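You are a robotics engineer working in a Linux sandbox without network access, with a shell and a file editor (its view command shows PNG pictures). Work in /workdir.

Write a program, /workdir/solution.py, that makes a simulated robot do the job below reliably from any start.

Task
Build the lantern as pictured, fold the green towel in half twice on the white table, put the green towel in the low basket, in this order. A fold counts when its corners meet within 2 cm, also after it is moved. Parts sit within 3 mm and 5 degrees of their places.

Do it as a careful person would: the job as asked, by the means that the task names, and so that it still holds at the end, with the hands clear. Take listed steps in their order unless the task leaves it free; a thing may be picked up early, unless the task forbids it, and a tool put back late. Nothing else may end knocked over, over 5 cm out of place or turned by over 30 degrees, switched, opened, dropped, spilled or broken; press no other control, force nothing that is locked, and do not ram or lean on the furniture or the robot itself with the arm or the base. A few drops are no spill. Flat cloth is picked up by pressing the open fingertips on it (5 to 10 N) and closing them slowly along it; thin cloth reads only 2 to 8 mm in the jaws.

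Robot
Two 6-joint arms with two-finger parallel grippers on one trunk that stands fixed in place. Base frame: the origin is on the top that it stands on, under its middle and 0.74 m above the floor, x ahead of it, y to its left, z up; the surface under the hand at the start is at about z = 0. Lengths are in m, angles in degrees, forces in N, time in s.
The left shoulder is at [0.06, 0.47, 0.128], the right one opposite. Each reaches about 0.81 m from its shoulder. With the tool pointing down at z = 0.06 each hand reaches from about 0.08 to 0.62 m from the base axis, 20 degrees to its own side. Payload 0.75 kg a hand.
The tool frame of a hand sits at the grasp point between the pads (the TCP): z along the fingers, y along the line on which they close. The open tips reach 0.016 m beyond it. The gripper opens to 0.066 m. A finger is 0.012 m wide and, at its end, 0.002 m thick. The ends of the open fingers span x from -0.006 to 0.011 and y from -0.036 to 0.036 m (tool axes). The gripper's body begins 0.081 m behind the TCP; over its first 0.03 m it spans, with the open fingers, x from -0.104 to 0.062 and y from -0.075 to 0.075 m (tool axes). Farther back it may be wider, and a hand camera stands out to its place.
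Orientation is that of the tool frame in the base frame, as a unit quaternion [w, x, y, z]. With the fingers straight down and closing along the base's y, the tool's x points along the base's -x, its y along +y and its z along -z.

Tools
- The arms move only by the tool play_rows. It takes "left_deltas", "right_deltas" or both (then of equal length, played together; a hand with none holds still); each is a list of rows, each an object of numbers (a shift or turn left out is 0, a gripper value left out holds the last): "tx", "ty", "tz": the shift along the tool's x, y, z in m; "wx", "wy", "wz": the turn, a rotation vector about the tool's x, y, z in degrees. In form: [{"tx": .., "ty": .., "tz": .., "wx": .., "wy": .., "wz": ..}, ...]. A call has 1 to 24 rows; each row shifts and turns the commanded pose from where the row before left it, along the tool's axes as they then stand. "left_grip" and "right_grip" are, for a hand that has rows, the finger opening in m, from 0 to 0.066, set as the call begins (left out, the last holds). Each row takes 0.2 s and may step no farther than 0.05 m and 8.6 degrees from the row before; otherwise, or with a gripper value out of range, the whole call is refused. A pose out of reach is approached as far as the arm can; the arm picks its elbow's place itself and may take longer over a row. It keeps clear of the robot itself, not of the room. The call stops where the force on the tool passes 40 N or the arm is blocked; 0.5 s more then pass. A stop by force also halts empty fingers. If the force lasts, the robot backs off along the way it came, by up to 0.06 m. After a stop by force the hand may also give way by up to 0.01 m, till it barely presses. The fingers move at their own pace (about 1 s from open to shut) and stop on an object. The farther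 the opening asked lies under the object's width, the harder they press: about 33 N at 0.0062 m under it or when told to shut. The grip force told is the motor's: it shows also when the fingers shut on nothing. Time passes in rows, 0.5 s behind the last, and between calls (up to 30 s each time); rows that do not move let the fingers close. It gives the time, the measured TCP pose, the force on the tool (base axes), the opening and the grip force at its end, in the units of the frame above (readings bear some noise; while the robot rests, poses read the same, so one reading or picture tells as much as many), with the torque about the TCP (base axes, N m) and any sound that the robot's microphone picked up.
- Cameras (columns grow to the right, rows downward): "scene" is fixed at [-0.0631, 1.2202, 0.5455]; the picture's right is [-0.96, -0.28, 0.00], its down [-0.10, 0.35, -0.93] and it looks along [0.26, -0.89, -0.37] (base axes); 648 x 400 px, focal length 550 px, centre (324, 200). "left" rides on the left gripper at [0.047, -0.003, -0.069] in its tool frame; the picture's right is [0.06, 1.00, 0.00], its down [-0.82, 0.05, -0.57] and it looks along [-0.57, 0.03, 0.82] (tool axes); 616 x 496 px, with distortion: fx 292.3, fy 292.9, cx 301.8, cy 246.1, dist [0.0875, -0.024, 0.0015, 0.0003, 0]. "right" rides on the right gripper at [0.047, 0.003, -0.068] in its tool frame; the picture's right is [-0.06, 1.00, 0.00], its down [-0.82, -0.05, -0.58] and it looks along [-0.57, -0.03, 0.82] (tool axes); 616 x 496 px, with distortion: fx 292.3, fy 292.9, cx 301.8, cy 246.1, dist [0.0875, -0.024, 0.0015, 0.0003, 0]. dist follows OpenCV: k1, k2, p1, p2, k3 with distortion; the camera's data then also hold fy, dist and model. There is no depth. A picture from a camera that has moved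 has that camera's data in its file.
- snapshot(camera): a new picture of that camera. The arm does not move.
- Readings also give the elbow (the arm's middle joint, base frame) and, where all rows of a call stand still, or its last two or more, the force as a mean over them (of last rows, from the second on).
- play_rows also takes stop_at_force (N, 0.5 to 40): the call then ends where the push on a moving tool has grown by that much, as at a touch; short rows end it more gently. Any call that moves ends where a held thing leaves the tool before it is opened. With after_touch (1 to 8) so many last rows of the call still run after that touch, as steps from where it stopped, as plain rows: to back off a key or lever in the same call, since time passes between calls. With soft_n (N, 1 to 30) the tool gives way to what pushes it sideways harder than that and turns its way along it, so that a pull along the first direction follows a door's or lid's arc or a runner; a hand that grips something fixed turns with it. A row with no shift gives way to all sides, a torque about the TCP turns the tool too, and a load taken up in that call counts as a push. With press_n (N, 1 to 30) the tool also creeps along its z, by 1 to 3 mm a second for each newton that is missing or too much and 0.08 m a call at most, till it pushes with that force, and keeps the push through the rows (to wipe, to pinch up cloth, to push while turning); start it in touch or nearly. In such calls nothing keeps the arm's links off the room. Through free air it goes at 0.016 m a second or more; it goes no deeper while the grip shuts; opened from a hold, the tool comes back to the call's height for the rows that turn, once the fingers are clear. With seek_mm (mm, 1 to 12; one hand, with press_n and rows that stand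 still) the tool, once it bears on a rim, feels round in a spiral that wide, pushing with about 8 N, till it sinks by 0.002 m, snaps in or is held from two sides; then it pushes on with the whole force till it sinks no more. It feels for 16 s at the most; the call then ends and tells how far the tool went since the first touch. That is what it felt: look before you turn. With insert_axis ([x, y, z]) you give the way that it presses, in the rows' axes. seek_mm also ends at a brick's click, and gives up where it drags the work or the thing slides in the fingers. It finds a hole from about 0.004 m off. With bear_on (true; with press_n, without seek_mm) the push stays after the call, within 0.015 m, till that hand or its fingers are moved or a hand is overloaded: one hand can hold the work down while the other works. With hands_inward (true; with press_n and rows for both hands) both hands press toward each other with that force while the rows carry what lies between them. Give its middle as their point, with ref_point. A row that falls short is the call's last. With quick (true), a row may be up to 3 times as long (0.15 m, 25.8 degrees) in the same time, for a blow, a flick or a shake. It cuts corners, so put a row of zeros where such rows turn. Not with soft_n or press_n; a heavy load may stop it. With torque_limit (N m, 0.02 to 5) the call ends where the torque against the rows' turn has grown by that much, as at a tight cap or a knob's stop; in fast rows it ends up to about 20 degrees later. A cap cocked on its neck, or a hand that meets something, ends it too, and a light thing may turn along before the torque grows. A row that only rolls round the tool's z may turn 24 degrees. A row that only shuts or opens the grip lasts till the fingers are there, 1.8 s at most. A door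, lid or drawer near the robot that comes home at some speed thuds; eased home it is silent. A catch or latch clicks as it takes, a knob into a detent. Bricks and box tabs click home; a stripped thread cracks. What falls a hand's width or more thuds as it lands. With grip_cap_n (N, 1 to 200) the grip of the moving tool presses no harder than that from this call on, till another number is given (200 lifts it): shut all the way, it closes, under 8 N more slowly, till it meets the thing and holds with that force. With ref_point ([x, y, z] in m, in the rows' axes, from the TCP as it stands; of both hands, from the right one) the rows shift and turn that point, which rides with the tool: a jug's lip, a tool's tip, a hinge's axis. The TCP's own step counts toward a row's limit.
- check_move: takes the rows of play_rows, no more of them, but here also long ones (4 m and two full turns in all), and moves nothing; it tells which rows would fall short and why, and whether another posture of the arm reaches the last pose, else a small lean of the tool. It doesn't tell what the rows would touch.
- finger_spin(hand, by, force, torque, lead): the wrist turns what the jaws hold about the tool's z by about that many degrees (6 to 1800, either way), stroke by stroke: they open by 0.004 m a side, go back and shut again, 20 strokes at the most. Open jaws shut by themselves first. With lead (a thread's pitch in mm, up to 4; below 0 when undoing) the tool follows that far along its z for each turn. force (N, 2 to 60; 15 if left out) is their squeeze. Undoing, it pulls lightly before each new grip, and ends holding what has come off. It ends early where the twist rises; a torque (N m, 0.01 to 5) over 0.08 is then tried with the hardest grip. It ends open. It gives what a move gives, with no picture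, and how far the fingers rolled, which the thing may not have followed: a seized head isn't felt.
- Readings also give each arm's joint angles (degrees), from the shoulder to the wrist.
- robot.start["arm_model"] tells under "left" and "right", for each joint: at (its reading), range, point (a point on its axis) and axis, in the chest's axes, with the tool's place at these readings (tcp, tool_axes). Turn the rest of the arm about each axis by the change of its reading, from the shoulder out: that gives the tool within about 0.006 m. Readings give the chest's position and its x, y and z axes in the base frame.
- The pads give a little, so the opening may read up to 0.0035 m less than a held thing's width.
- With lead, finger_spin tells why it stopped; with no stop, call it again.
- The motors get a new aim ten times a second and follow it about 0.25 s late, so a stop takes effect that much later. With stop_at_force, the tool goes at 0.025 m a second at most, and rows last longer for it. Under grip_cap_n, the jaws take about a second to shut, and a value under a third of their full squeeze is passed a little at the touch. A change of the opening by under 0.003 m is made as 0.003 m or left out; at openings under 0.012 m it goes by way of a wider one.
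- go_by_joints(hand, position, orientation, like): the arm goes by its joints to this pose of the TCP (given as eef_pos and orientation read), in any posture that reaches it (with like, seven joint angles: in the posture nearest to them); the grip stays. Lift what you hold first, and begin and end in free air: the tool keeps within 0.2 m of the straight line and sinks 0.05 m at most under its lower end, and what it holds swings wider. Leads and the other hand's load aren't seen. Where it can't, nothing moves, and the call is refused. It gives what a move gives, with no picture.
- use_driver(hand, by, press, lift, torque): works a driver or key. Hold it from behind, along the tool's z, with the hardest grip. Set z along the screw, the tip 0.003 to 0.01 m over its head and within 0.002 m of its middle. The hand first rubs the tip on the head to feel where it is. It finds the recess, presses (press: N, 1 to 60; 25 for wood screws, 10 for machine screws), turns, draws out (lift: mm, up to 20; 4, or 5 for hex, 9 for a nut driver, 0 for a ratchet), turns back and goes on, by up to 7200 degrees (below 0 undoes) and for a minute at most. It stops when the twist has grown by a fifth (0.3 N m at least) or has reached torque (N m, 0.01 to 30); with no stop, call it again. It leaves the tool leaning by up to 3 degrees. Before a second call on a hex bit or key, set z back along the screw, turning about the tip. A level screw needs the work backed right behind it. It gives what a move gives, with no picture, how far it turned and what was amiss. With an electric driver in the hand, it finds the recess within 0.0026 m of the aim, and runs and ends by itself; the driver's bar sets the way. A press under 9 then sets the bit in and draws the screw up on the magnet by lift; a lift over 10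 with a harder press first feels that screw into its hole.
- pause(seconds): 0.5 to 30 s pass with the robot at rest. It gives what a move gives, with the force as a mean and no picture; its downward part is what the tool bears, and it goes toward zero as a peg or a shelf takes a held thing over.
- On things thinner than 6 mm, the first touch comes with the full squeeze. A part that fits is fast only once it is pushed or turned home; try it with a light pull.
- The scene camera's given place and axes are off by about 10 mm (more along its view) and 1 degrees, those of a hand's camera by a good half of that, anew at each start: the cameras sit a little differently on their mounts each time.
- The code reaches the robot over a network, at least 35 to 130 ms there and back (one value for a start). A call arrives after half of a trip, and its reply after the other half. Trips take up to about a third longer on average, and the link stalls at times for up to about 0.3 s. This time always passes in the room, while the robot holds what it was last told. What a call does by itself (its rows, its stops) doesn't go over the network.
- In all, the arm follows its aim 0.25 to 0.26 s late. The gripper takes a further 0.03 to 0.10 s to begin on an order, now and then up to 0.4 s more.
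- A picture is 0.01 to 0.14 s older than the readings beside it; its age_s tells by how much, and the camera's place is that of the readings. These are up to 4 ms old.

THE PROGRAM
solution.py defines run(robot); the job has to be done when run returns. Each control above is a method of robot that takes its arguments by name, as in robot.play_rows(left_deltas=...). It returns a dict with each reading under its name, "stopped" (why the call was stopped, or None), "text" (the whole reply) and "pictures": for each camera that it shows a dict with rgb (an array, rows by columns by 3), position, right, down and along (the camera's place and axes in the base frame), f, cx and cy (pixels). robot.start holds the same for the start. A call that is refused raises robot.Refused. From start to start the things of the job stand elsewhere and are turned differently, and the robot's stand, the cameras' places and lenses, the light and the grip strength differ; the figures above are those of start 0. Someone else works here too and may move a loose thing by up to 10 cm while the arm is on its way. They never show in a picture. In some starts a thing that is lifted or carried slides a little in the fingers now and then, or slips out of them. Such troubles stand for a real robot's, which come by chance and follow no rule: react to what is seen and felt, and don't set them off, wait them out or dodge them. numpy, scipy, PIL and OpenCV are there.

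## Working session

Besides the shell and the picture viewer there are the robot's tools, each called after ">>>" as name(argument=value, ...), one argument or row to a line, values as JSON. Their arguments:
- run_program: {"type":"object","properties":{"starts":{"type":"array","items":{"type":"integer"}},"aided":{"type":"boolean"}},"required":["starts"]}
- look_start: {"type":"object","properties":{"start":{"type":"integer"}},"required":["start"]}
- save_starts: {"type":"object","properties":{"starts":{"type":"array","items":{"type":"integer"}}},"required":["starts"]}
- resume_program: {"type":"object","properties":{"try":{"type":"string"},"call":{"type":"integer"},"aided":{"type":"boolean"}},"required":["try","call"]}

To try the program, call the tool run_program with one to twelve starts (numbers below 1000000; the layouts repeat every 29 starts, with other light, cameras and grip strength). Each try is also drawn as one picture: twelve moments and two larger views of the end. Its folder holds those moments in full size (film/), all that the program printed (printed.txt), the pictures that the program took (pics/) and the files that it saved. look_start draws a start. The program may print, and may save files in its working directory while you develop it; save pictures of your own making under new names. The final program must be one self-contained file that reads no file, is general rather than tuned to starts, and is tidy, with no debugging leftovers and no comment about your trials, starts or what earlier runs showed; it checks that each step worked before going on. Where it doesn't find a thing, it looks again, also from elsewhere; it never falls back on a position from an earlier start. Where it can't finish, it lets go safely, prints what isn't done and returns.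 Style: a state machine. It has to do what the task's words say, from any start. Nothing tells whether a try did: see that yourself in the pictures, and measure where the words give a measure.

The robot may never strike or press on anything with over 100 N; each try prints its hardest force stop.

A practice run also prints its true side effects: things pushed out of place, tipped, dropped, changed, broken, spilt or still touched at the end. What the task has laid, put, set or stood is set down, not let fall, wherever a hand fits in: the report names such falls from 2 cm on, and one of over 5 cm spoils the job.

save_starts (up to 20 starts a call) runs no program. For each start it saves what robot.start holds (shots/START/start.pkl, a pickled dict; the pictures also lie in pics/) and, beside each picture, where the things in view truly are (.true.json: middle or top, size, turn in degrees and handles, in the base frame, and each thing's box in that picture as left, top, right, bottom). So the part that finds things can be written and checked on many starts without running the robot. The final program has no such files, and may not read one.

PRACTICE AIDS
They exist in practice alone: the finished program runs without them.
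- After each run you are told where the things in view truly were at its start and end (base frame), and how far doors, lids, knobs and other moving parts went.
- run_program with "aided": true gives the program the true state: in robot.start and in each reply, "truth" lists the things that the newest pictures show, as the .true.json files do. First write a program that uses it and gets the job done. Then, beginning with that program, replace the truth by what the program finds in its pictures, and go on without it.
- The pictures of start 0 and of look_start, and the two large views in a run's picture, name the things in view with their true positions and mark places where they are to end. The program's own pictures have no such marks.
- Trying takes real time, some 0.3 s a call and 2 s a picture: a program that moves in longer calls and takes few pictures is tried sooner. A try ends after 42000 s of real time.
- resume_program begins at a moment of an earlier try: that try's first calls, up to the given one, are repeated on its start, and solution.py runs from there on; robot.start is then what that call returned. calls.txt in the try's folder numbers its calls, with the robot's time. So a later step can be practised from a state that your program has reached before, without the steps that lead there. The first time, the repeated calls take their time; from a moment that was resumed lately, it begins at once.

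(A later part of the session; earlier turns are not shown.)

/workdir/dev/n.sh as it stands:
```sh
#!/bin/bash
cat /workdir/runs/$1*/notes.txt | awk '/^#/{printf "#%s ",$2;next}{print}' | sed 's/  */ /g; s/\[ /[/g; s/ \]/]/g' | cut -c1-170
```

```bash
cd /workdir; dev/n.sh 064; cat runs/064*/printed.txt | tail -8 | cut -c1-200
```

```text
== find_basket call 143 real 0
#0 basket [395. -465. 0.] -1.5 [-0. 58.1 61.9 85.]
#1 #2 basket [395. -462. 0.] -2.5 [56.4 65.3 73.2 90.6]
== look_at_towel call 150 real 8
#3 #4 #5 spread 0 1066.9 [387.2 -101.8] 0.8 [237.9 -328.1] [536.6 -321.2] [528. 128.2] [246.3 114.1]
== turn_corner call 158 real 16
way left 0.0 180 0 15
#6 corner [428.6 -48.9] 185.9 92.9 0.88 0.87
take left touch 5.0 shut [1.1 0.9 7.8] lean 15.0
w 6.6
room 149.0
carried [-1.8 -0.3 -0.7] 3.6
TRUTH 237,-319,3 384,-197,8 520,121,3 226,130,3 | out 226,130,3 237,-319,3 409,-304,14 520,121,3 top 18 open 0.91
== look_at_towel call 172 real 49
#7 #8 #9 #10 spread 0 1195.6 [386.3 -95.7] 0.8 [239.9 -324.2] [540.8 -304.8] [528.2 116.] [236. 130.3]
== slide_towel call 183 real 61
slid left 0 [271. 85.8 0.] [-51.3 80.7 0.] 0.0 [2.2 -1.1 3.6] [3.8 -6.7 1.7]
TRUTH 192,-246,3 340,-125,8 472,204,3 177,210,3 | out 177,210,3 192,-246,3 364,-233,14 472,204,3 top 18 open 0.93
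== look_at_towel call 191 real 76
#11 #12 #13 #14 spread 0 1232.2 [342.4 -18.5] 1.5 [197.9 -250.2] [501.7 -232.2] [482.2 200.1] [188. 208.2]
== fold_once call 202 real 87
#15 corner [189. 204.2] 363.5 267.5 0.65 0.60
corner [188. 209.2] 360.5 267.5 0.98 0.99
#16 corner [480.2 198.1] 272.0 179.0 0.78 0.61
corner [482.2 200.1] 272.0 179.0 0.99 1.00
way left 0.0 0 0 27
#17 corner [349.9 -129.2] 15.3 -77.7 0.81 0.84
take left touch 7.6 shut [-0.6 -2.2 11.9] lean 27.0
w 0.0
take left touch 7.6 shut [-1. -1.3 9.1] lean 27.0
w 2.0
way right 0.0 0 0 21
#18 corner [197.9 -246.2] 451.5 364.5 0.61 0.83
take right touch 1.8 shut [0.1 1.5 1.8] lean 21.0
w 4.6
room 32.9 51.6
carried [-2. -3.4 -2.7] [5.8 -0.3 3.7] 1.7 4.6
TRUTH 180,225,3 470,207,10 470,205,3 175,205,3 | out 185,-3,4 476,-22,8 470,207,10 180,225,3 top 22 open 0.52
== look_at_towel call 232 real 177
#19 #20 #21 spread 1 675.2 [335. 98.5] -3.2 [181.8 -2.1] [484.1 -30.2] [484.2 202.] [190. 224.2]
== slide_towel call 240 real 187
slid left 3 [342.5 23.9 0.] [13. -48.3 0.] 6.2 [3.4 2.4 7.] [-6.6 11.9 3.2]
TRUTH 182,170,3 467,181,10 468,179,3 178,149,3 | out 182,170,3 202,-55,22 499,-45,6 467,181,10 top 22 open 0.52
== look_at_towel call 248 real 210
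#22 #23 spread 1 662.6 [345. 57.5] 3.7 [206.1 -68.3] [504.3 -47.9] [478. 176.3] [191.8 170.]
== check_half call 252 real 213
#24 corner [476. 175.3] 277.0 190.0 0.95 0.74
corner [480. 174.3] 277.0 184.0 0.98 0.99
misfit left [-4. 1.]
#25 corner [189.8 169.] 354.5 273.5 0.61 0.81
corner [191.8 169.] 354.5 267.5 0.96 0.82
misfit left [-2. 0.]
== fold_twice call 257 real 220
#26 corner [474. 175.3] 280.0 190.0 0.94 0.74
corner [479. 176.3] 277.0 187.0 0.98 0.99
#27 corner [506.3 -53.9] 542.5 461.5 0.84 0.75
corner [508.3 -52.9] 545.5 458.5 1.00 0.98
#28 corner [188.8 169.] 354.5 273.5 0.61 0.80
take left touch 2.9 shut [-0.2 -1. 2.9] lean 36.0
w 3.3
#29 corner [210.1 -60.3] 455.0 359.0 1.00 0.72
take right touch 3.5 shut [3.6 0.5 3.5] lean 34.0
w 4.6
room 19.3 -16.1
carried [-3.3 -2.2 -0.] [-0.2 1.4 3.1] 2.6 4.6
TRUTH 472,179,22 456,186,9 457,184,3 319,-15,3 | out 322,129,12 416,-75,5 547,-21,12 472,179,22 top 43 open 0.31
== look_at_towel call 282 real 317
#30 #31 spread 1 419.6 [430. 30.8] 16.8 [342.5 -148.] [560.8 -27.2] [489.4 174.7] [327.5 123.6]
== slide_towel call 289 real 327
slid left 0 [371.2 42.6 0.] [-85.5 31.9 0.] -13.8 [4.5 2. 10.] [5.5 -8.6 0.1]
TRUTH 399,205,22 388,211,9 389,209,3 245,15,3 | out 245,143,12 342,-48,4 479,3,7 388,211,9 top 44 open 0.31
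== look_at_towel call 295 real 349
#32 #33 spread 1 419.1 [356.6 61.3] 17.0 [273. -105.8] [486.7 0.8] [415.4 202.7] [251.5 147.6]
== slide_towel call 299 real 352
slid left 0 [320.5 34.5 0.] [-22.1 -2.8 0.] -14.0 [7.9 1.2 15.9] [6.3 -8.1 2.9]
TRUTH 398,201,22 387,207,9 388,205,3 226,17,3 | out 239,144,11 326,-48,21 467,-5,7 387,207,9 top 43 open 0.32
== look_at_towel call 305 real 372
#34 #35 spread 1 425.6 [341. 56.7] 8.8 [240.4 -86.2] [460.6 -37.6] [413.5 198.6] [249.6 151.8]
== check_half call 309 real 375
#36 corner [406.5 194.6] 287.5 197.5 0.78 0.63
corner [399.5 202.6] 293.5 197.5 0.91 0.97
misfit left [7. -8.]
#37 corner [273.6 158.8] 377.0 287.0 0.79 0.86
corner [255.6 157.8] 377.0 257.0 0.94 0.81
misfit left [18. 1.]
== fold_twice call 314 real 383
#38 corner [400.5 205.6] 290.5 203.5 0.72 0.64
corner [399.5 202.6] 293.5 197.5 0.90 0.96
#39 corner [448.6 -23.6] 541.5 454.5 0.82 0.73
corner [475.6 -11.6] 559.5 469.5 0.94 0.97
#40 corner [276.6 158.8] 377.0 287.0 0.75 0.89
#41 corner [274.6 159.8] 377.0 287.0 0.76 0.86
take left touch 6.9 shut [0.5 -3.2 6.8] lean 38.0
w 6.9
#42 corner [240.4 -86.2] 457.0 367.0 -0.00 -0.00
TROUBLE a corner of the towel is not where it was
TRUTH 399,202,22 380,208,9 384,207,3 220,44,3 | out 245,161,10 317,-40,21 462,-8,6 399,202,22 top 45 open 0.30
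== let_go call 333 real 440
TRUTH 407,201,23 390,209,9 393,207,3 220,35,3 | out 242,160,5 318,-41,21 462,-9,6 407,201,23 top 44 open 0.32
== look_at_towel call 336 real 451
#43 #44 spread 1 424.7 [338.4 60.9] 5.8 [227.9 -75.] [454.5 -39.7] [423.6 200.5] [247.7 157.9]
== check_half call 341 real 458
#45 corner [417.6 194.5] 282.5 192.5 0.70 0.57
corner [405.6 204.5] 294.5 195.5 0.87 0.94
misfit left [12. -10.]
#46 corner [280.7 159.9] 378.0 291.0 0.72 0.75
corner [249.7 159.9] 372.0 261.0 0.95 0.93
misfit left [31. 0.]
== fold_twice call 346 real 467
#47 corner [416.6 194.5] 282.5 192.5 0.72 0.59
corner [404.6 205.5] 294.5 198.5 0.90 0.93
#48 corner [469.5 -17.7] 553.5 466.5 0.80 0.69
corner [472.5 -16.7] 553.5 466.5 0.97 0.97
#49 corner [282.7 159.9] 378.0 291.0 0.76 0.73
#50 corner [281.7 159.9] 379.5 289.5 0.68 0.82
take left touch 8.7 shut [3.3 -5.4 8.6] lean 38.0
w 6.3
#51 corner [227.9 -75.] 454.0 364.0 -0.00 0.00
TROUBLE a corner of the towel is not where it was
TRUTH 401,204,21 381,208,9 382,205,3 214,57,3 | out 246,162,4 311,-33,23 459,-9,5 401,204,21 top 47 open 0.30
== let_go call 365 real 522
TRUTH 415,202,23 397,209,9 397,207,3 214,48,3 | out 248,171,11 312,-34,22 459,-11,5 415,202,23 top 46 open 0.32
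== look_at_towel call 368 real 531
#52 #53 spread 1 427.2 [338.2 63.7] 3.6 [219. -75.9] [450.5 -37.7] [431.7 200.5] [251.8 168.]
== check_half call 373 real 538
#54 corner [424.7 193.5] 280.0 190.0 0.72 0.68
corner [409.7 204.5] 298.0 196.0 0.73 0.92
misfit left [15. -11.]
#55 corner [254.8 173.] 357.5 255.5 0.61 0.55
corner [254.8 168.] 366.5 255.5 0.70 0.92
misfit left [0. 5.]
== fold_twice call 378 real 546
#56 corner [424.7 194.5] 280.0 190.0 0.72 0.67
corner [409.7 204.5] 298.0 196.0 0.74 0.92
#57 corner [465.5 -19.7] 550.0 463.0 0.79 0.75
corner [468.5 -19.7] 550.0 463.0 0.98 0.98
#58 corner [254.8 173.] 357.5 255.5 0.53 0.54
take left touch 2.9 shut [1.1 0.9 2.8] lean 32.0
w 4.6
#59 corner [219. -75.9] 453.5 363.5 0.00 -0.00
TROUBLE a corner of the towel is not where it was
TRUTH 415,202,23 397,210,9 398,207,3 217,63,3 | out 245,171,11 312,-34,22 459,-11,5 415,202,23 top 47 open 0.31
== let_go call 395 real 597
TRUTH 416,202,23 397,210,9 398,207,3 215,48,3 | out 245,171,13 312,-34,22 459,-11,5 416,202,23 top 46 open 0.32
== look_at_towel call 398 real 605
#60 #61 spread 1 425.5 [338.8 65.3] 3.4 [221.4 -71.7] [450.5 -37.7] [431.7 200.5] [251.8 170.]
== check_half call 403 real 612
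#62 corner [424.7 195.5] 280.5 190.5 0.66 0.71
corner [408.7 204.5] 301.5 193.5 0.67 0.94
misfit left [16. -9.]
#63 corner [256.8 172.] 360.5 252.5 0.58 0.59
corner [252.8 164.] 372.5 255.5 0.86 0.92
misfit left [4. 8.]
== fold_twice call 408 real 621
#64 corner [424.7 195.5] 280.5 190.5 0.69 0.67
corner [408.7 204.5] 301.5 193.5 0.71 0.94
#65 corner [465.5 -19.7] 550.0 463.0 0.77 0.76
corner [468.5 -18.7] 550.0 463.0 0.98 0.98
#66 corner [256.8 169.] 363.5 249.5 0.50 0.56
take left touch 3.2 shut [2.4 -1. 3.2] lean 32.0
w 5.3
#67 corner [221.4 -71.7] 453.0 363.0 0.00 -0.00
TROUBLE a corner of the towel is not where it was
TRUTH 416,202,23 398,210,9 398,207,3 216,77,3 | out 249,173,5 311,-33,23 459,-11,5 416,202,23 top 48 open 0.31
== let_go call 425 real 684
TRUTH 416,202,23 399,210,9 398,207,3 214,65,3 | out 250,178,7 312,-34,22 459,-11,5 416,202,23 top 48 open 0.31
== look_at_towel call 428 real 695
#68 #69 spread 2 418.2 [364. 72.9] 8.9 [318.6 -46.6] [450.4 -35.7] [433.8 200.4] [253.4 173.5]
== slide_towel call 433 real 702
slid left 0 [364. 72.9 0.] [-34. -82.9 0.] 81.1 [4.3 2.8 16.3] [-6.3 10.6 2.8]
TRUTH 264,111,22 248,103,9 251,101,3 272,-137,3 | out 191,-47,8 405,-105,22 465,30,6 264,111,22 top 48 open 0.32
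== look_at_towel call 441 real 735
#70 #71 spread 2 421.2 [341.6 -7.1] -20.1 [199.4 -59.4] [421.4 -110.6] [472.8 25.1] [272.9 116.8]
== slide_towel call 446 real 742
slid right 0 [341.6 -7.1 0.] [-11.6 -2.9 0.] 20.1 [0.5 0.1 17.2] [5.7 8.7 1.6]
TRUTH 264,111,22 248,103,9 250,101,3 273,-138,3 | out 191,-47,8 405,-104,22 465,30,6 264,111,22 top 48 open 0.32
== look_at_towel call 453 real 763
#72 #73 spread 2 421.2 [341.7 -7.6] -20.2 [199.4 -59.5] [421.5 -110.6] [472.8 23.1] [272.9 116.8]
== slide_towel call 457 real 767
slid right 0 [341.7 -7.6 0.] [-11.7 -2.4 0.] 20.2 [1.1 0.4 18.5] [5.7 8.9 0.3]
TRUTH 263,111,22 248,103,9 250,101,3 273,-138,3 | out 191,-47,8 405,-104,22 465,30,6 263,111,22 top 48 open 0.32
== look_at_towel call 463 real 783
#74 #75 spread 2 418.6 [340.6 -7.5] -20.0 [199.4 -59.4] [421.5 -110.6] [470.8 23.1] [270.9 116.8]
== slide_towel call 467 real 787
slid right 0 [340.6 -7.5 0.] [-10.6 -2.5 0.] 20.0 [-1. -0.6 17.6] [5.7 10.5 0.6]
TRUTH 263,112,22 247,103,9 250,102,3 275,-138,3 | out 192,-48,8 406,-103,22 465,31,6 263,112,22 top 48 open 0.33
== look_at_towel call 474 real 803
#76 #77 spread 2 419.6 [340.6 -7.] -20.0 [199.4 -59.4] [419.5 -110.6] [472.8 25.1] [270.9 116.8]
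== slide_towel call 478 real 806
slid right 0 [340.6 -7. 0.] [-10.6 -3. 0.] 20.0 [-0.7 1.5 16.9] [5.7 9.7 1.]
TRUTH 263,112,22 247,103,9 250,102,3 276,-138,3 | out 192,-48,8 406,-103,22 465,31,6 263,112,22 top 47 open 0.33
== look_at_towel call 485 real 828
#78 #79 spread 2 419.7 [341.7 -8.1] -19.4 [201.4 -63.6] [421.6 -110.5] [472.8 25.1] [270.9 116.8]
== slide_towel call 489 real 831
slid right 0 [341.7 -8.1 0.] [-11.7 -1.9 0.] 19.4 [1.2 0.7 16.1] [5.4 8.6 3.1]
TRUTH 263,112,22 247,103,9 249,102,3 277,-137,3 | out 192,-49,8 406,-103,22 465,32,6 263,112,22 top 47 open 0.33
== look_at_towel call 497 real 851
#80 #81 spread 2 419.5 [341.7 -7.6] -19.5 [201.5 -61.6] [421.6 -110.5] [472.8 25.1] [270.9 116.8]
== slide_towel call 501 real 854
slid right 0 [341.7 -7.6 0.] [-11.7 -2.4 0.] 19.5 [-0.1 -1.2 19.4] [5.6 10.6 0.5]
TRUTH 263,112,22 247,103,9 249,102,3 277,-138,3 | out 192,-49,8 407,-103,22 465,32,6 263,112,22 top 47 open 0.33
== look_at_towel call 507 real 867
#82 #83 spread 2 420.9 [340.7 -6.6] -20.1 [199.5 -59.6] [419.6 -110.5] [472.8 25.1] [270.9 118.8]
== slide_towel call 511 real 871
slid right 0 [340.7 -6.6 0.] [-10.7 -3.4 0.] 20.1 [0.8 2. 16.5] [6.4 8.8 1.7]
TRUTH 262,112,22 246,103,9 249,102,3 279,-137,3 | out 193,-49,8 408,-101,22 465,34,6 262,112,22 top 47 open 0.32
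== look_at_towel call 518 real 889
#84 #85 spread 2 420.3 [342.2 -6.1] -19.0 [201.5 -61.6] [423.6 -106.6] [472.8 27.1] [270.9 116.8]
== slide_towel call 522 real 892
slid right 0 [342.2 -6.1 0.] [-12.2 -3.9 0.] 19.0 [2.8 -0.3 16.4] [5.3 8.4 1.5]
TRUTH 262,112,22 246,103,9 249,102,3 280,-138,3 | out 193,-49,8 408,-101,22 465,34,6 262,112,22 top 47 open 0.32
== look_at_towel call 530 real 916
#86 #87 spread 2 420.7 [342.7 -8.] -18.4 [203.4 -67.5] [423.5 -108.6] [472.8 27.1] [270.9 116.8]
== slide_towel call 534 real 920
slid right 0 [342.7 -8. 0.] [-12.7 -2. 0.] 18.4 [2.1 -0.7 18.9] [6.7 10.4 0.6]
TRUTH 262,112,22 246,103,9 249,102,3 279,-138,3 | out 193,-49,8 408,-101,22 465,34,6 262,112,22 top 47 open 0.32
== look_at_towel call 540 real 934
#88 #89 spread 2 419.0 [338.9 -13.1] -17.7 [192.4 -85.8] [419.6 -110.5] [472.8 27.1] [270.9 116.8]
== slide_towel call 544 real 937
slid left 0 [338.9 -13.1 0.] [-8.9 3.1 0.] 17.7 [0.3 -0.7 20.2] [4.4 -7.2 -1.9]
TRUTH 261,112,22 246,104,9 248,102,3 281,-138,3 | out 193,-49,8 408,-101,22 465,35,6 261,112,22 top 47 open 0.32
== end None call 551 real 958
fold_twice: a corner of the towel is not where it was
fold_twice: a corner of the towel is not where it was
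fold_twice: a corner of the towel is not where it was
fold_twice: a corner of the towel is not where it was
```

```bash
cd /workdir; cat src/70_towel.py
```

```text
# ---------------------------------------------------------------- handling the towel

LOOKOUTS = [(0.35, 0.1, 0.0), (0.35, -0.2, 0.0), (0.35, -0.45, 0.0), (0.35, 0.35, 0.0)]
INSET = 0.010                              # how far from its tip the fingers take a corner
HELD = 0.013                               # how far the tip then stands out from between them
EMPTY = 0.001                              # fingers that shut farther than this hold no cloth


def within_reach(arm, tips, R):
    """The hand with its fingertips at a point, leaning away from the shoulder as far as that takes."""
    for lean in range(0, 61):
        pose = tips_at(tips, turned(direction(arm.bearing(tips) - 90) * lean) @ R)
        joints = arm.joints_for(pose)
        if joints is not None and joints[2] > 36:
            return pose
    raise Trouble(f"the {arm.side} hand cannot reach {tips.round(3)}")


def at_ease(arm, *poses):
    """Whether the arm reaches these poses with some way left in every joint."""
    joints = [arm.joints_for(pose, margin=4) for pose in poses]
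    return all(q is not None and q[2] > 36 for q in joints)


def track(arm, stops):
    """Rows that take the fingertips through these (point, axes, number of rows)."""
    last, path = Pose(arm.target.outward(TIPS), arm.target.R), []
    for point, R, count in stops:
        goal = Pose(point, within_reach(arm, point, R).R)
        between = [last.toward(goal, (i + 1) / count) for i in range(count)]
        path += [arm.needs(within_reach(arm, pose.p, pose.R)) for pose in between]
        last = goal
    return path


def edge_axes(inward, lean):
    """The fingers closing across an edge, the outer one lower than the inner."""
    return hand_axes(inward, lean) @ about_z(-90)


class Hands:
    """What the two hands can do with cloth: look at it, slide it, take it, carry it and let it go."""

    def __init__(self, rig, lantern):
        self.rig, self.left, self.right = rig, rig.left, rig.right
        self.lantern, self.basket = lantern, None
        self.paths, self.summit = {}, 0    # the carry under way, and the row from which it goes on rather than back

    def other(self, arm):
        return self.right if arm is self.left else self.left

    def nearer_arm(self, point):
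        return self.left if point[1] > 0 else self.right

    def room(self, arm, pose, opening=OPEN):
        """How far the hand in this pose stays from the other hand, the lantern, the trunk, the basket and the table's back."""
        points, others = pose.outward(hand_hull(opening)), self.other(arm).target.outward(hand_hull(0.0))
        posts = np.array([(*self.lantern[:2], FOOT.radius, SEAT[CROWN] + CROWN.height), (0, 0, 0.05, 0.5)])
        return min(np.linalg.norm(points[:, None] - others, axis=2).min() - 0.025, clearance(points, posts),
                   self.basket.clearance(points) - 0.004, (0.545 + 0.3 * points[:, 2] - points[:, 0]).min())

    def reach(self, arm, pose, opening=OPEN):
        """Goes to a pose over the lantern and the basket, or just over the towel if it is near."""
        arm.travel(pose, 0.07 if length((arm.target.p - pose.p)[:2]) < 0.08 else 0.15, opening)

    def park(self, arm):
        bearing = -35 if arm is self.left else 35
        pose = Pose(at_height(arm.shoulder + direction(bearing) * 0.2, 0.22), hand_axes(bearing))
        if length(arm.target.p - pose.p) > 0.02:
            arm.travel(pose, 0.15, OPEN)

    def camera_over(self, arm, spot, yaw, height, lean=0):
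        """The hand with its camera at this height and the spot in the part of the picture that the fingers leave free."""
        for lean in range(lean, 50, 2):
            R = hand_axes(yaw, lean)
            eye = at_height(spot, height) - direction(yaw) * height * np.tan(np.radians(lean + 14))
            pose = Pose(eye - R @ arm.mount.p, R)
            if arm.reaches(pose) and arm.needs(pose)[2] > 34:
                return pose
        raise Trouble(f"the {arm.side} hand cannot look at {spot.round(3)}")

    def look_at(self, spot):
        arm = self.nearer_arm(spot)
        self.park(self.other(arm))
        arm.travel(self.camera_over(arm, spot, arm.bearing(spot), 0.32), 0.15, OPEN)
        return arm.look()

    def inspect(self, arm, corner, slack=0.035):
        """Looks closely at a corner of the towel; gives that of the uppermost layer and that of the outline."""
        ways = []
        for aside in (0, -20, 20, -40, 40, -60, 60):
            for lean in (14, 6):
                try:
                    pose = self.camera_over(arm, corner.tip, corner.inward + aside, 0.165, lean)
                except Trouble:
                    continue
                ways += [pose] if self.room(arm, pose) > 0.015 else []
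        self.reach(arm, ways[0] if ways else self.camera_over(arm, corner.tip, arm.bearing(corner.tip), 0.2))
        view = arm.look()
        lowest = Corner(at_height(corner.tip, level(1)), corner.inward)
        return find_corner(view, corner, slack), find_corner(view, lowest, slack, uppermost=False)

    def touch(self, arm, point, R):
        """Lowers the fingertips till they rest on something near this point; gives their height."""
        arm.move(tips_at(point + UP * 0.02, R), step=0.012)
        for depth in np.arange(0.0, 0.019, 0.003):
            arm.move(tips_at(point - UP * depth, R), step=0.004, free=False)
            if arm.tips[2] > point[2] - depth + 0.0015:
                return arm.tips[2]
        raise Trouble("the fingers find nothing to rest on")

    def slide(self, grip, goal, turn, layers):
        """Slides and turns the towel by pressing the open fingertips on it."""
        def poses(yaw, lean, z):
            return [tips_at(at_height(grip + (goal - grip) * share, z), hand_axes(yaw + turn * share, lean)) for share in np.linspace(0, 1, 7)]

        ways = [(lean + abs(wrapped(yaw + turn / 2 - arm.bearing(grip))) / 10, arm, yaw, lean)
                for arm in (self.left, self.right) for yaw in heading(goal - grip) + np.array([0, 180]) for lean in range(0, 46, 3)
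                if at_ease(arm, *poses(yaw, lean, 0.0), *poses(yaw, lean, 0.06))]
        if not ways:
            raise Trouble("the towel is out of reach")
        _, arm, yaw, lean = min(ways, key=lambda way: way[0])
        self.park(self.other(arm))
        self.reach(arm, poses(yaw, lean, 0.06)[0])
        height = self.touch(arm, at_height(grip, layers * LAYER), hand_axes(yaw, lean)) - 0.003
        arm.move(*poses(yaw, lean, height), step=0.008, free=False)
        note("slid", arm.side, lean, grip / MM, (goal - grip) / MM, turn, (arm.tips - goal) / MM, arm.force)
        arm.move(arm.target.shifted(UP * 0.05), step=0.01)

    def way_to(self, arm, corner, opening):
        """The hand's axes for a corner: the fingers close across it, and lean only along it."""
        ways = []
        for half_turn in (0, 180):
            for skew in range(-15, 16, 5):
                for lean in range(-21, 46, 3):
                    poses = [tips_at(corner.inset(INSET) + UP * z, hand_axes(corner.inward + half_turn + skew, lean)) for z in (0, 0.05)]
                    if at_ease(arm, *poses):
                        room = min(self.room(arm, poses[0], opening), self.room(arm, poses[1], opening), 0.02)
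                        awkward = abs(lean) * (2 if lean < 0 else 1) + 1.5 * abs(skew) + half_turn / 10 + abs(arm.needs(poses[0])[5]) / 10
                        ways += [(awkward - 2 * room / MM, poses[0].R, room, half_turn, skew, lean)] if room > 0 else []
        if not ways:
            raise Trouble("a corner of the towel is out of reach")
        note("way", arm.side, *min(ways, key=lambda way: way[0])[2:])
        return min(ways, key=lambda way: way[0])[1]

    def take(self, arm, corner, layers=1, inset=INSET, opening=0.05, uppermost=True, way=None):
        """Takes the uppermost layers of a corner between the fingers; gives the corner as it lay."""
        for attempt in range(2):
            R = (way or self.way_to)(arm, corner, opening)
            self.reach(arm, tips_at(corner.inset(inset) + UP * 0.05, R))
            guess, corner = corner, find_corner(arm.look(), corner, 0.04, uppermost)
            if corner is None:
                raise Trouble("a corner of the towel is not where it was")
            if length(corner.tip - guess.tip) < 0.025 and abs(wrapped(corner.inward - guess.inward)) < 15:
                break
        place, under = corner.inset(inset), corner.tip[2] + 0.002 - layers * LAYER
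        arm.play([None] * 2, opening)
        touch = self.touch(arm, at_height(place, under), R)
        pressed = arm.target.outward(TIPS)[2]
        for lower in (0, 0.0015, 0.003):
            if under > 0.002:              # cloth lies below: the fingers shut just clear of it
                arm.move(tips_at(at_height(place, touch + 0.008), R), step=0.004, free=False)
                arm.move(tips_at(at_height(place, touch + 0.0025 - lower), R), step=0.002, free=False)
            else:
                arm.move(tips_at(at_height(place, pressed - lower), R), step=0.002, free=False)
            note("take", arm.side, "touch", touch / MM, "shut", (arm.tips - at_height(place, 0)) / MM, "lean", 180 - Pose(R=R).tilt())
            arm.hold_still(6, grip=0)
            note("w", arm.opening / MM)
            if arm.opening > EMPTY:
                return corner
            arm.play(arm.line(tips_at(at_height(place, touch + 0.012), R)) + [None] * 3, opening, free=False)
        raise Trouble("the fingers have missed the towel")

    def carry(self, stops, summit):
        """Moves the hands together through their stops; after so many of these there is no way back."""
        self.paths = {arm: [arm.aim] + track(arm, stops[arm]) for arm in stops}
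        self.summit = sum(stop[2] for stop in next(iter(stops.values()))[:summit])
        note("room", *[min(self.room(a, a.true_pose(q), 0.005) for q in p[len(p) // 2:]) / MM for a, p in self.paths.items()])
        self.rig.play({arm: path[1:] for arm, path in self.paths.items()}, {}, free=False)
        note("carried", *[(arm.tips - stops[arm][-1][0]) / MM for arm in stops], *[arm.opening / MM for arm in stops])
        self.paths = {}

    def release(self, *arms, away=None):
        self.rig.play({arm: [None] * 4 for arm in arms}, {arm: 0.04 for arm in arms}, free=False)
        self.rig.play({arm: track(arm, [(arm.target.outward(TIPS) + UP * 0.05 + (away or {}).get(arm, 0), arm.target.R, 4)])
                       for arm in arms}, {})

    def let_go(self):
        """Ends a carry that was cut short, at its nearer end, and opens the hands there."""
        paths, self.paths = self.paths, {}
        if any(EMPTY < arm.opening < 0.03 for arm in paths):
            row = int(np.mean([np.abs(np.array(path) - arm.joints).sum(1).argmin() for arm, path in paths.items()]))
            self.rig.play({arm: path[row:] if row > self.summit else path[row:0:-1] for arm, path in paths.items()}, {}, free=False)
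        shut = [arm for arm in (self.left, self.right) if arm.opening < 0.03]
        if shut:
            self.release(*shut)


class Towel:
    """The towel's part of the job. The first fold goes from right to left, the second from near to far."""

    def __init__(self, rig, lantern):
        self.hands, self.left, self.right = Hands(rig, lantern), rig.left, rig.right
        self.spread = None                 # the towel as last seen
        self.size = None                   # of the open towel
        self.folds = 0
        self.goals = {}                    # the corners on which each hand lays its own

    def find_basket(self):
        hands = self.hands
        for spot in ([hands.basket.middle] if hands.basket else []) + sorted(np.array(LOOKOUTS), key=lambda spot: spot[1]):
            views = [hands.look_at(spot)]
            basket = find_basket(views, spot, 3)
            if basket:
                views += [hands.look_at(basket.middle + direction(basket.turn) * end) for end in (-0.12, 0.06)]
                basket = find_basket(views, basket.middle, 4, basket.turn + np.arange(-9, 9.1, 1))
            if basket:
                hands.basket = basket
                return
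        raise Trouble("the basket is not in sight")

    def look_over(self):
        """Looks till the towel's whole outline has been seen, and tells from its size how often it is folded."""
        views, spots = [], ([self.spread.middle] if self.spread else []) + list(np.array(LOOKOUTS))
        while spots and len(views) < 10:
            views.append(self.hands.look_at(spots.pop(0)))
            spread = Spread(views, level(2 ** self.folds) if self.folds < 2 else level(2))
            if spread.area > 0.01 and len(spread.unseen) < 8:
                self.spread = spread.measure()
                self.size = self.size or spread.depth * spread.width
                self.folds = int(np.clip(round(np.log2(self.size / (spread.depth * spread.width))), 0, 2))
                note("spread", self.folds, spread.area * 1e4, spread.middle[:2] / MM, spread.turn, *[c.tip[:2] / MM for c in spread.corners])
                return spread
            if spread.area > 0.01:
                crowd = (np.linalg.norm(spread.unseen[:, None] - spread.unseen, axis=2) < 0.1).sum(1)
                spots.insert(0, at_height(spread.unseen[crowd.argmax()], 0))
        raise Trouble("the towel is not wholly in sight")

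    def wrong_corner(self):
        """A corner to be turned over, with its hand and its goal: the far right one has to lie as a flap, the others flat."""
        for i, corner in enumerate(self.spread.corners):
            flap, arm = self.spread.flap(corner), self.right if i < 2 else self.left
            if i == 1 and flap is None:
                return arm, corner, corner.inset(0.17)
            if i != 1 and flap is not None:
                return arm, flap, corner.tip
        return None

    def turn_corner(self):
        hands, (arm, corner, goal) = self.hands, self.wrong_corner()
        hands.park(hands.other(arm))
        start = hands.take(arm, corner).tip
        way, half, R = unit(at_height(goal - start, 0)), length(goal - start) / 2, arm.target.R
        hands.carry({arm: [(at_height(start + way * (half - 0.015), max(half - 0.025, 0.035)), R, 6),
                           (at_height(goal - way * min(0.065, 0.8 * half), 0.035), turned(direction(heading(way) + 90) * 15) @ R, 7)]}, 1)
        hands.release(arm)

    def place(self):
        """Where the towel's middle should lie for the next step, and by how much the towel should be turned."""
        spread, basket = self.spread, self.hands.basket
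        rim = basket.frame.outward(np.array([[-1, 1, 0], [1, 1, 0]]) * [basket.LENGTH / 2, basket.WIDTH / 2, 0])[:, 1].max()
        if self.folds == 0:
            return np.array([0.335, max(-0.015, spread.middle[1] + rim + 0.055 - spread.corners[0].tip[1]), 0.0]), 0.0
        if self.folds == 1:
            return np.array([0.34, min(max(0.09, rim + 0.275), self.hands.lantern[1] - 0.353), 0.0]), 3 - spread.turn
        return np.array([0.33, max(-0.01, rim + 0.15), 0.0]), (90 if spread.width > spread.depth else 0) - spread.turn

    def out_of_place(self):
        place, turn = self.place()
        return length(place - self.spread.middle) > (0.015, 0.02, 0.03)[self.folds] or abs(turn) > (6, 6, 12)[self.folds]

    def slide(self):
        (place, turn), middle = self.place(), self.spread.middle
        grip = middle if self.folds == 2 or length(place - middle) < 0.02 and self.folds else self.spread.leading_spot(place - middle, 0.038)
        self.hands.slide(grip, place + about_z(turn) @ (grip - middle), turn, 2 ** self.folds)
        self.spread.middle = place

    def sight(self, arm, corner):
        outline = self.hands.inspect(arm, corner)[1]
        if outline is None:
            raise Trouble("a corner of the towel is not where it was")
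        return outline

    def fold_frame(self):
        """Across the fold from the right hand's goal to the left hand's, and the way in which the fold goes."""
        across = unit(at_height(self.goals[self.left].tip - self.goals[self.right].tip, 0))
        return across, np.cross(UP, across) * (1 if self.folds == 0 or across[0] > across[1] else -1)

    def fold_once(self):
        """The left hand lays the flap on the far left corner; the right hand's corner rolls over onto the near left one."""
        hands, left, right = self.hands, self.left, self.right
        near_right, far_right, far_left, near_left = self.spread.corners
        hands.park(right)
        self.goals = {right: self.sight(left, near_left), left: self.sight(left, far_left)}
        hands.take(left, self.spread.flap(far_right))
        held = hands.take(right, near_right, inset=0.012, opening=0.045)
        across, way = self.fold_frame()
        stops = {}
        for arm, R, aside, short, end in ((left, hand_axes(heading(-way - across)), -0.007, 0.007, (0.020, 0.028)),
                                          (right, about_z(wrapped(heading(way + across) - held.inward)) @ right.target.R, 0.019, 0.029, (0.075, 0.045))):
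            goal = at_height(self.goals[arm].tip, 0) + across * aside
            stops[arm] = [(goal - way * behind + UP * z, R, rows)
                          for behind, z, rows in ((0.215 + short, 0.215, 14), (0.06 + short, 0.06, 10), (*end, 4))]
        hands.carry(stops, 1)
        hands.release(left, right)

    def misfit(self, arm, corner, layers):
        """The uppermost layer's corner and the outline's, as this hand sees them."""
        top, outline = self.hands.inspect(arm, Corner(at_height(corner.tip, level(layers)), corner.inward))
        if top is None or outline is None:
            raise Trouble("a corner of the fold is not to be seen")
        note("misfit", arm.side, (top.tip - outline.tip)[:2] / MM)
        return top, outline

    def rolled(self, arm, start, share):
        """The hand's axes in the second fold: it leans well over and rolls half round, and so turns its corner over."""
        side, (yaw, lean) = 1 if arm is self.left else -1, start
        return hand_axes(yaw + wrapped(self.spread.turn - side * 90 - yaw) * share, lean + (52 - lean) * share) @ about_z(-side * 180 * share)

    def fold_twice(self):
        hands, left, right = self.hands, self.left, self.right
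        near_right, far_right, far_left, near_left = self.spread.corners
        starts = {}

        def way(arm, corner, opening):
            for lean in range(42, 0, -2):
                starts[arm] = corner.inward, lean
                if at_ease(arm, *(tips_at(corner.inset(INSET) + [x, 0, z], self.rolled(arm, starts[arm], share))
                                  for x, z, share in ((0, 0, 0), (0, 0.05, 0), (0.03, 0.035, 0.12), (0.06, 0.075, 0.25), (0.09, 0.1, 0.37)))):
                    return hand_axes(*starts[arm])
            raise Trouble("a corner of the towel is out of reach")

        hands.park(right)
        self.goals = {left: self.sight(left, far_left)}
        hands.park(left)
        self.goals[right] = self.sight(right, far_right)
        hands.park(right)
        hands.take(left, Corner(at_height(near_left.tip, level(2)), near_left.inward), 2, 0.013, OPEN, way=way)
        hands.take(right, Corner(at_height(near_right.tip, level(2)), near_right.inward), 2, 0.016, OPEN, uppermost=False, way=way)
        across, forward = self.fold_frame()
        stops, away = {}, {left: across * 0.03, right: -across * 0.03}
        for arm, aside in ((left, -0.029), (right, 0.024)):
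            goal = at_height(self.goals[arm].tip, 0) + across * aside - forward * 0.005
            top = goal - forward * 0.130 + UP * 0.125
            stops[arm] = [(point, self.rolled(arm, starts[arm], share), rows) for point, share, rows in (
                (at_height((arm.tips + top) / 2, 0.075), 0.25, 7), (top, 0.5, 7), (top + forward * 0.02, 0.6, 3),
                (goal - forward * 0.04 + UP * 0.055, 0.9, 8), (goal + UP * 0.038, 1.0, 4))]
        hands.carry(stops, 2)
        hands.release(left, right, away=away)

    def pick_up(self):
        """Takes all four layers by their open edge, beside the corners: one finger on the table, one pinning them."""
        hands, arm, corner = self.hands, self.right, self.spread.corners[3]
        hands.park(self.left)
        inward = self.spread.turn
        R, along = edge_axes(inward, 12), direction(inward)
        edge = at_height(corner.tip, 0) + direction(inward - 90) * 0.036
        hands.reach(arm, tips_at(edge + along * 0.01 + UP * 0.08, R))
        view = arm.look()
        corner = find_corner(view, Corner(at_height(corner.tip, level(2)), corner.inward), 0.035, uppermost=False)
        if corner is None:
            raise Trouble("the towel is not where it was")
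        edge = at_height(corner.tip, 0) + direction(inward - 90) * 0.038
        rim = Pose(edge, about_z(inward)).inward(np.pad(Spread([view], level(2)).rim, ((0, 0), (0, 1))))
        outermost = rim[(np.abs(rim[:, 1]) < 0.012) & (np.abs(rim[:, 0]) < 0.02), 0].min(initial=0.0)
        grip = edge + along * (outermost - 0.006 + OPEN / 2) + UP * 0.007
        arm.move(tips_at(grip + UP * 0.035, R), tips_at(grip + UP * 0.02, R), step=0.012)
        arm.move(tips_at(grip - UP * 0.002, R), step=0.004, free=False)
        arm.hold_still(5, press_n=8)
        note("pressed", outermost / MM, (arm.tips - grip) / MM, arm.force)
        arm.hold_still(9, grip=0, press_n=8)
        note("shut", (arm.tips - grip) / MM, arm.force, arm.opening / MM)
        hands.carry({arm: [(grip + along * 0.025 + UP * 0.06, R, 5)]}, 1)
        arm.look()

    def lay_in(self):
        hands, arm = self.hands, self.right
        R, along, start = arm.target.R, direction(self.spread.turn), at_height(arm.tips, 0)

        def over_basket(x, y, z, rows):
            return hands.basket.frame.outward(np.array([x, y, z])), edge_axes(hands.basket.turn, 12), rows

        hands.carry({arm: [(start + along * 0.09 + UP * 0.22, R, 8), (start + along * 0.09 + UP * 0.33, R, 4), over_basket(0.04, 0.008, 0.33, 16)]}, 0)
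        eye = self.left.shoulder + unit(hands.basket.middle - self.left.shoulder) * 0.42
        self.left.travel(self.left.viewpoint(at_height(eye, 0.26), hands.basket.middle), 0.15, OPEN)
        seen = find_basket([self.left.look()], hands.basket.middle, 3, hands.basket.turn + np.arange(-30, 31, 1.5))
        if seen and length(seen.middle - hands.basket.middle) > 0.03:
            hands.basket = seen
        hands.carry({arm: [over_basket(*stop) for stop in ((0.13, 0.008, 0.235, 7), (0.09, 0.010, 0.195, 4), (0.01, 0.018, 0.115, 6),
                                                           (-0.08, 0.026, 0.04, 6), (-0.095, 0.026, 0.024, 3))]}, 0)
        arm.hold_still(4, grip=0.05)
        arm.move(arm.target.shifted(UP * 0.1), step=0.012)
```

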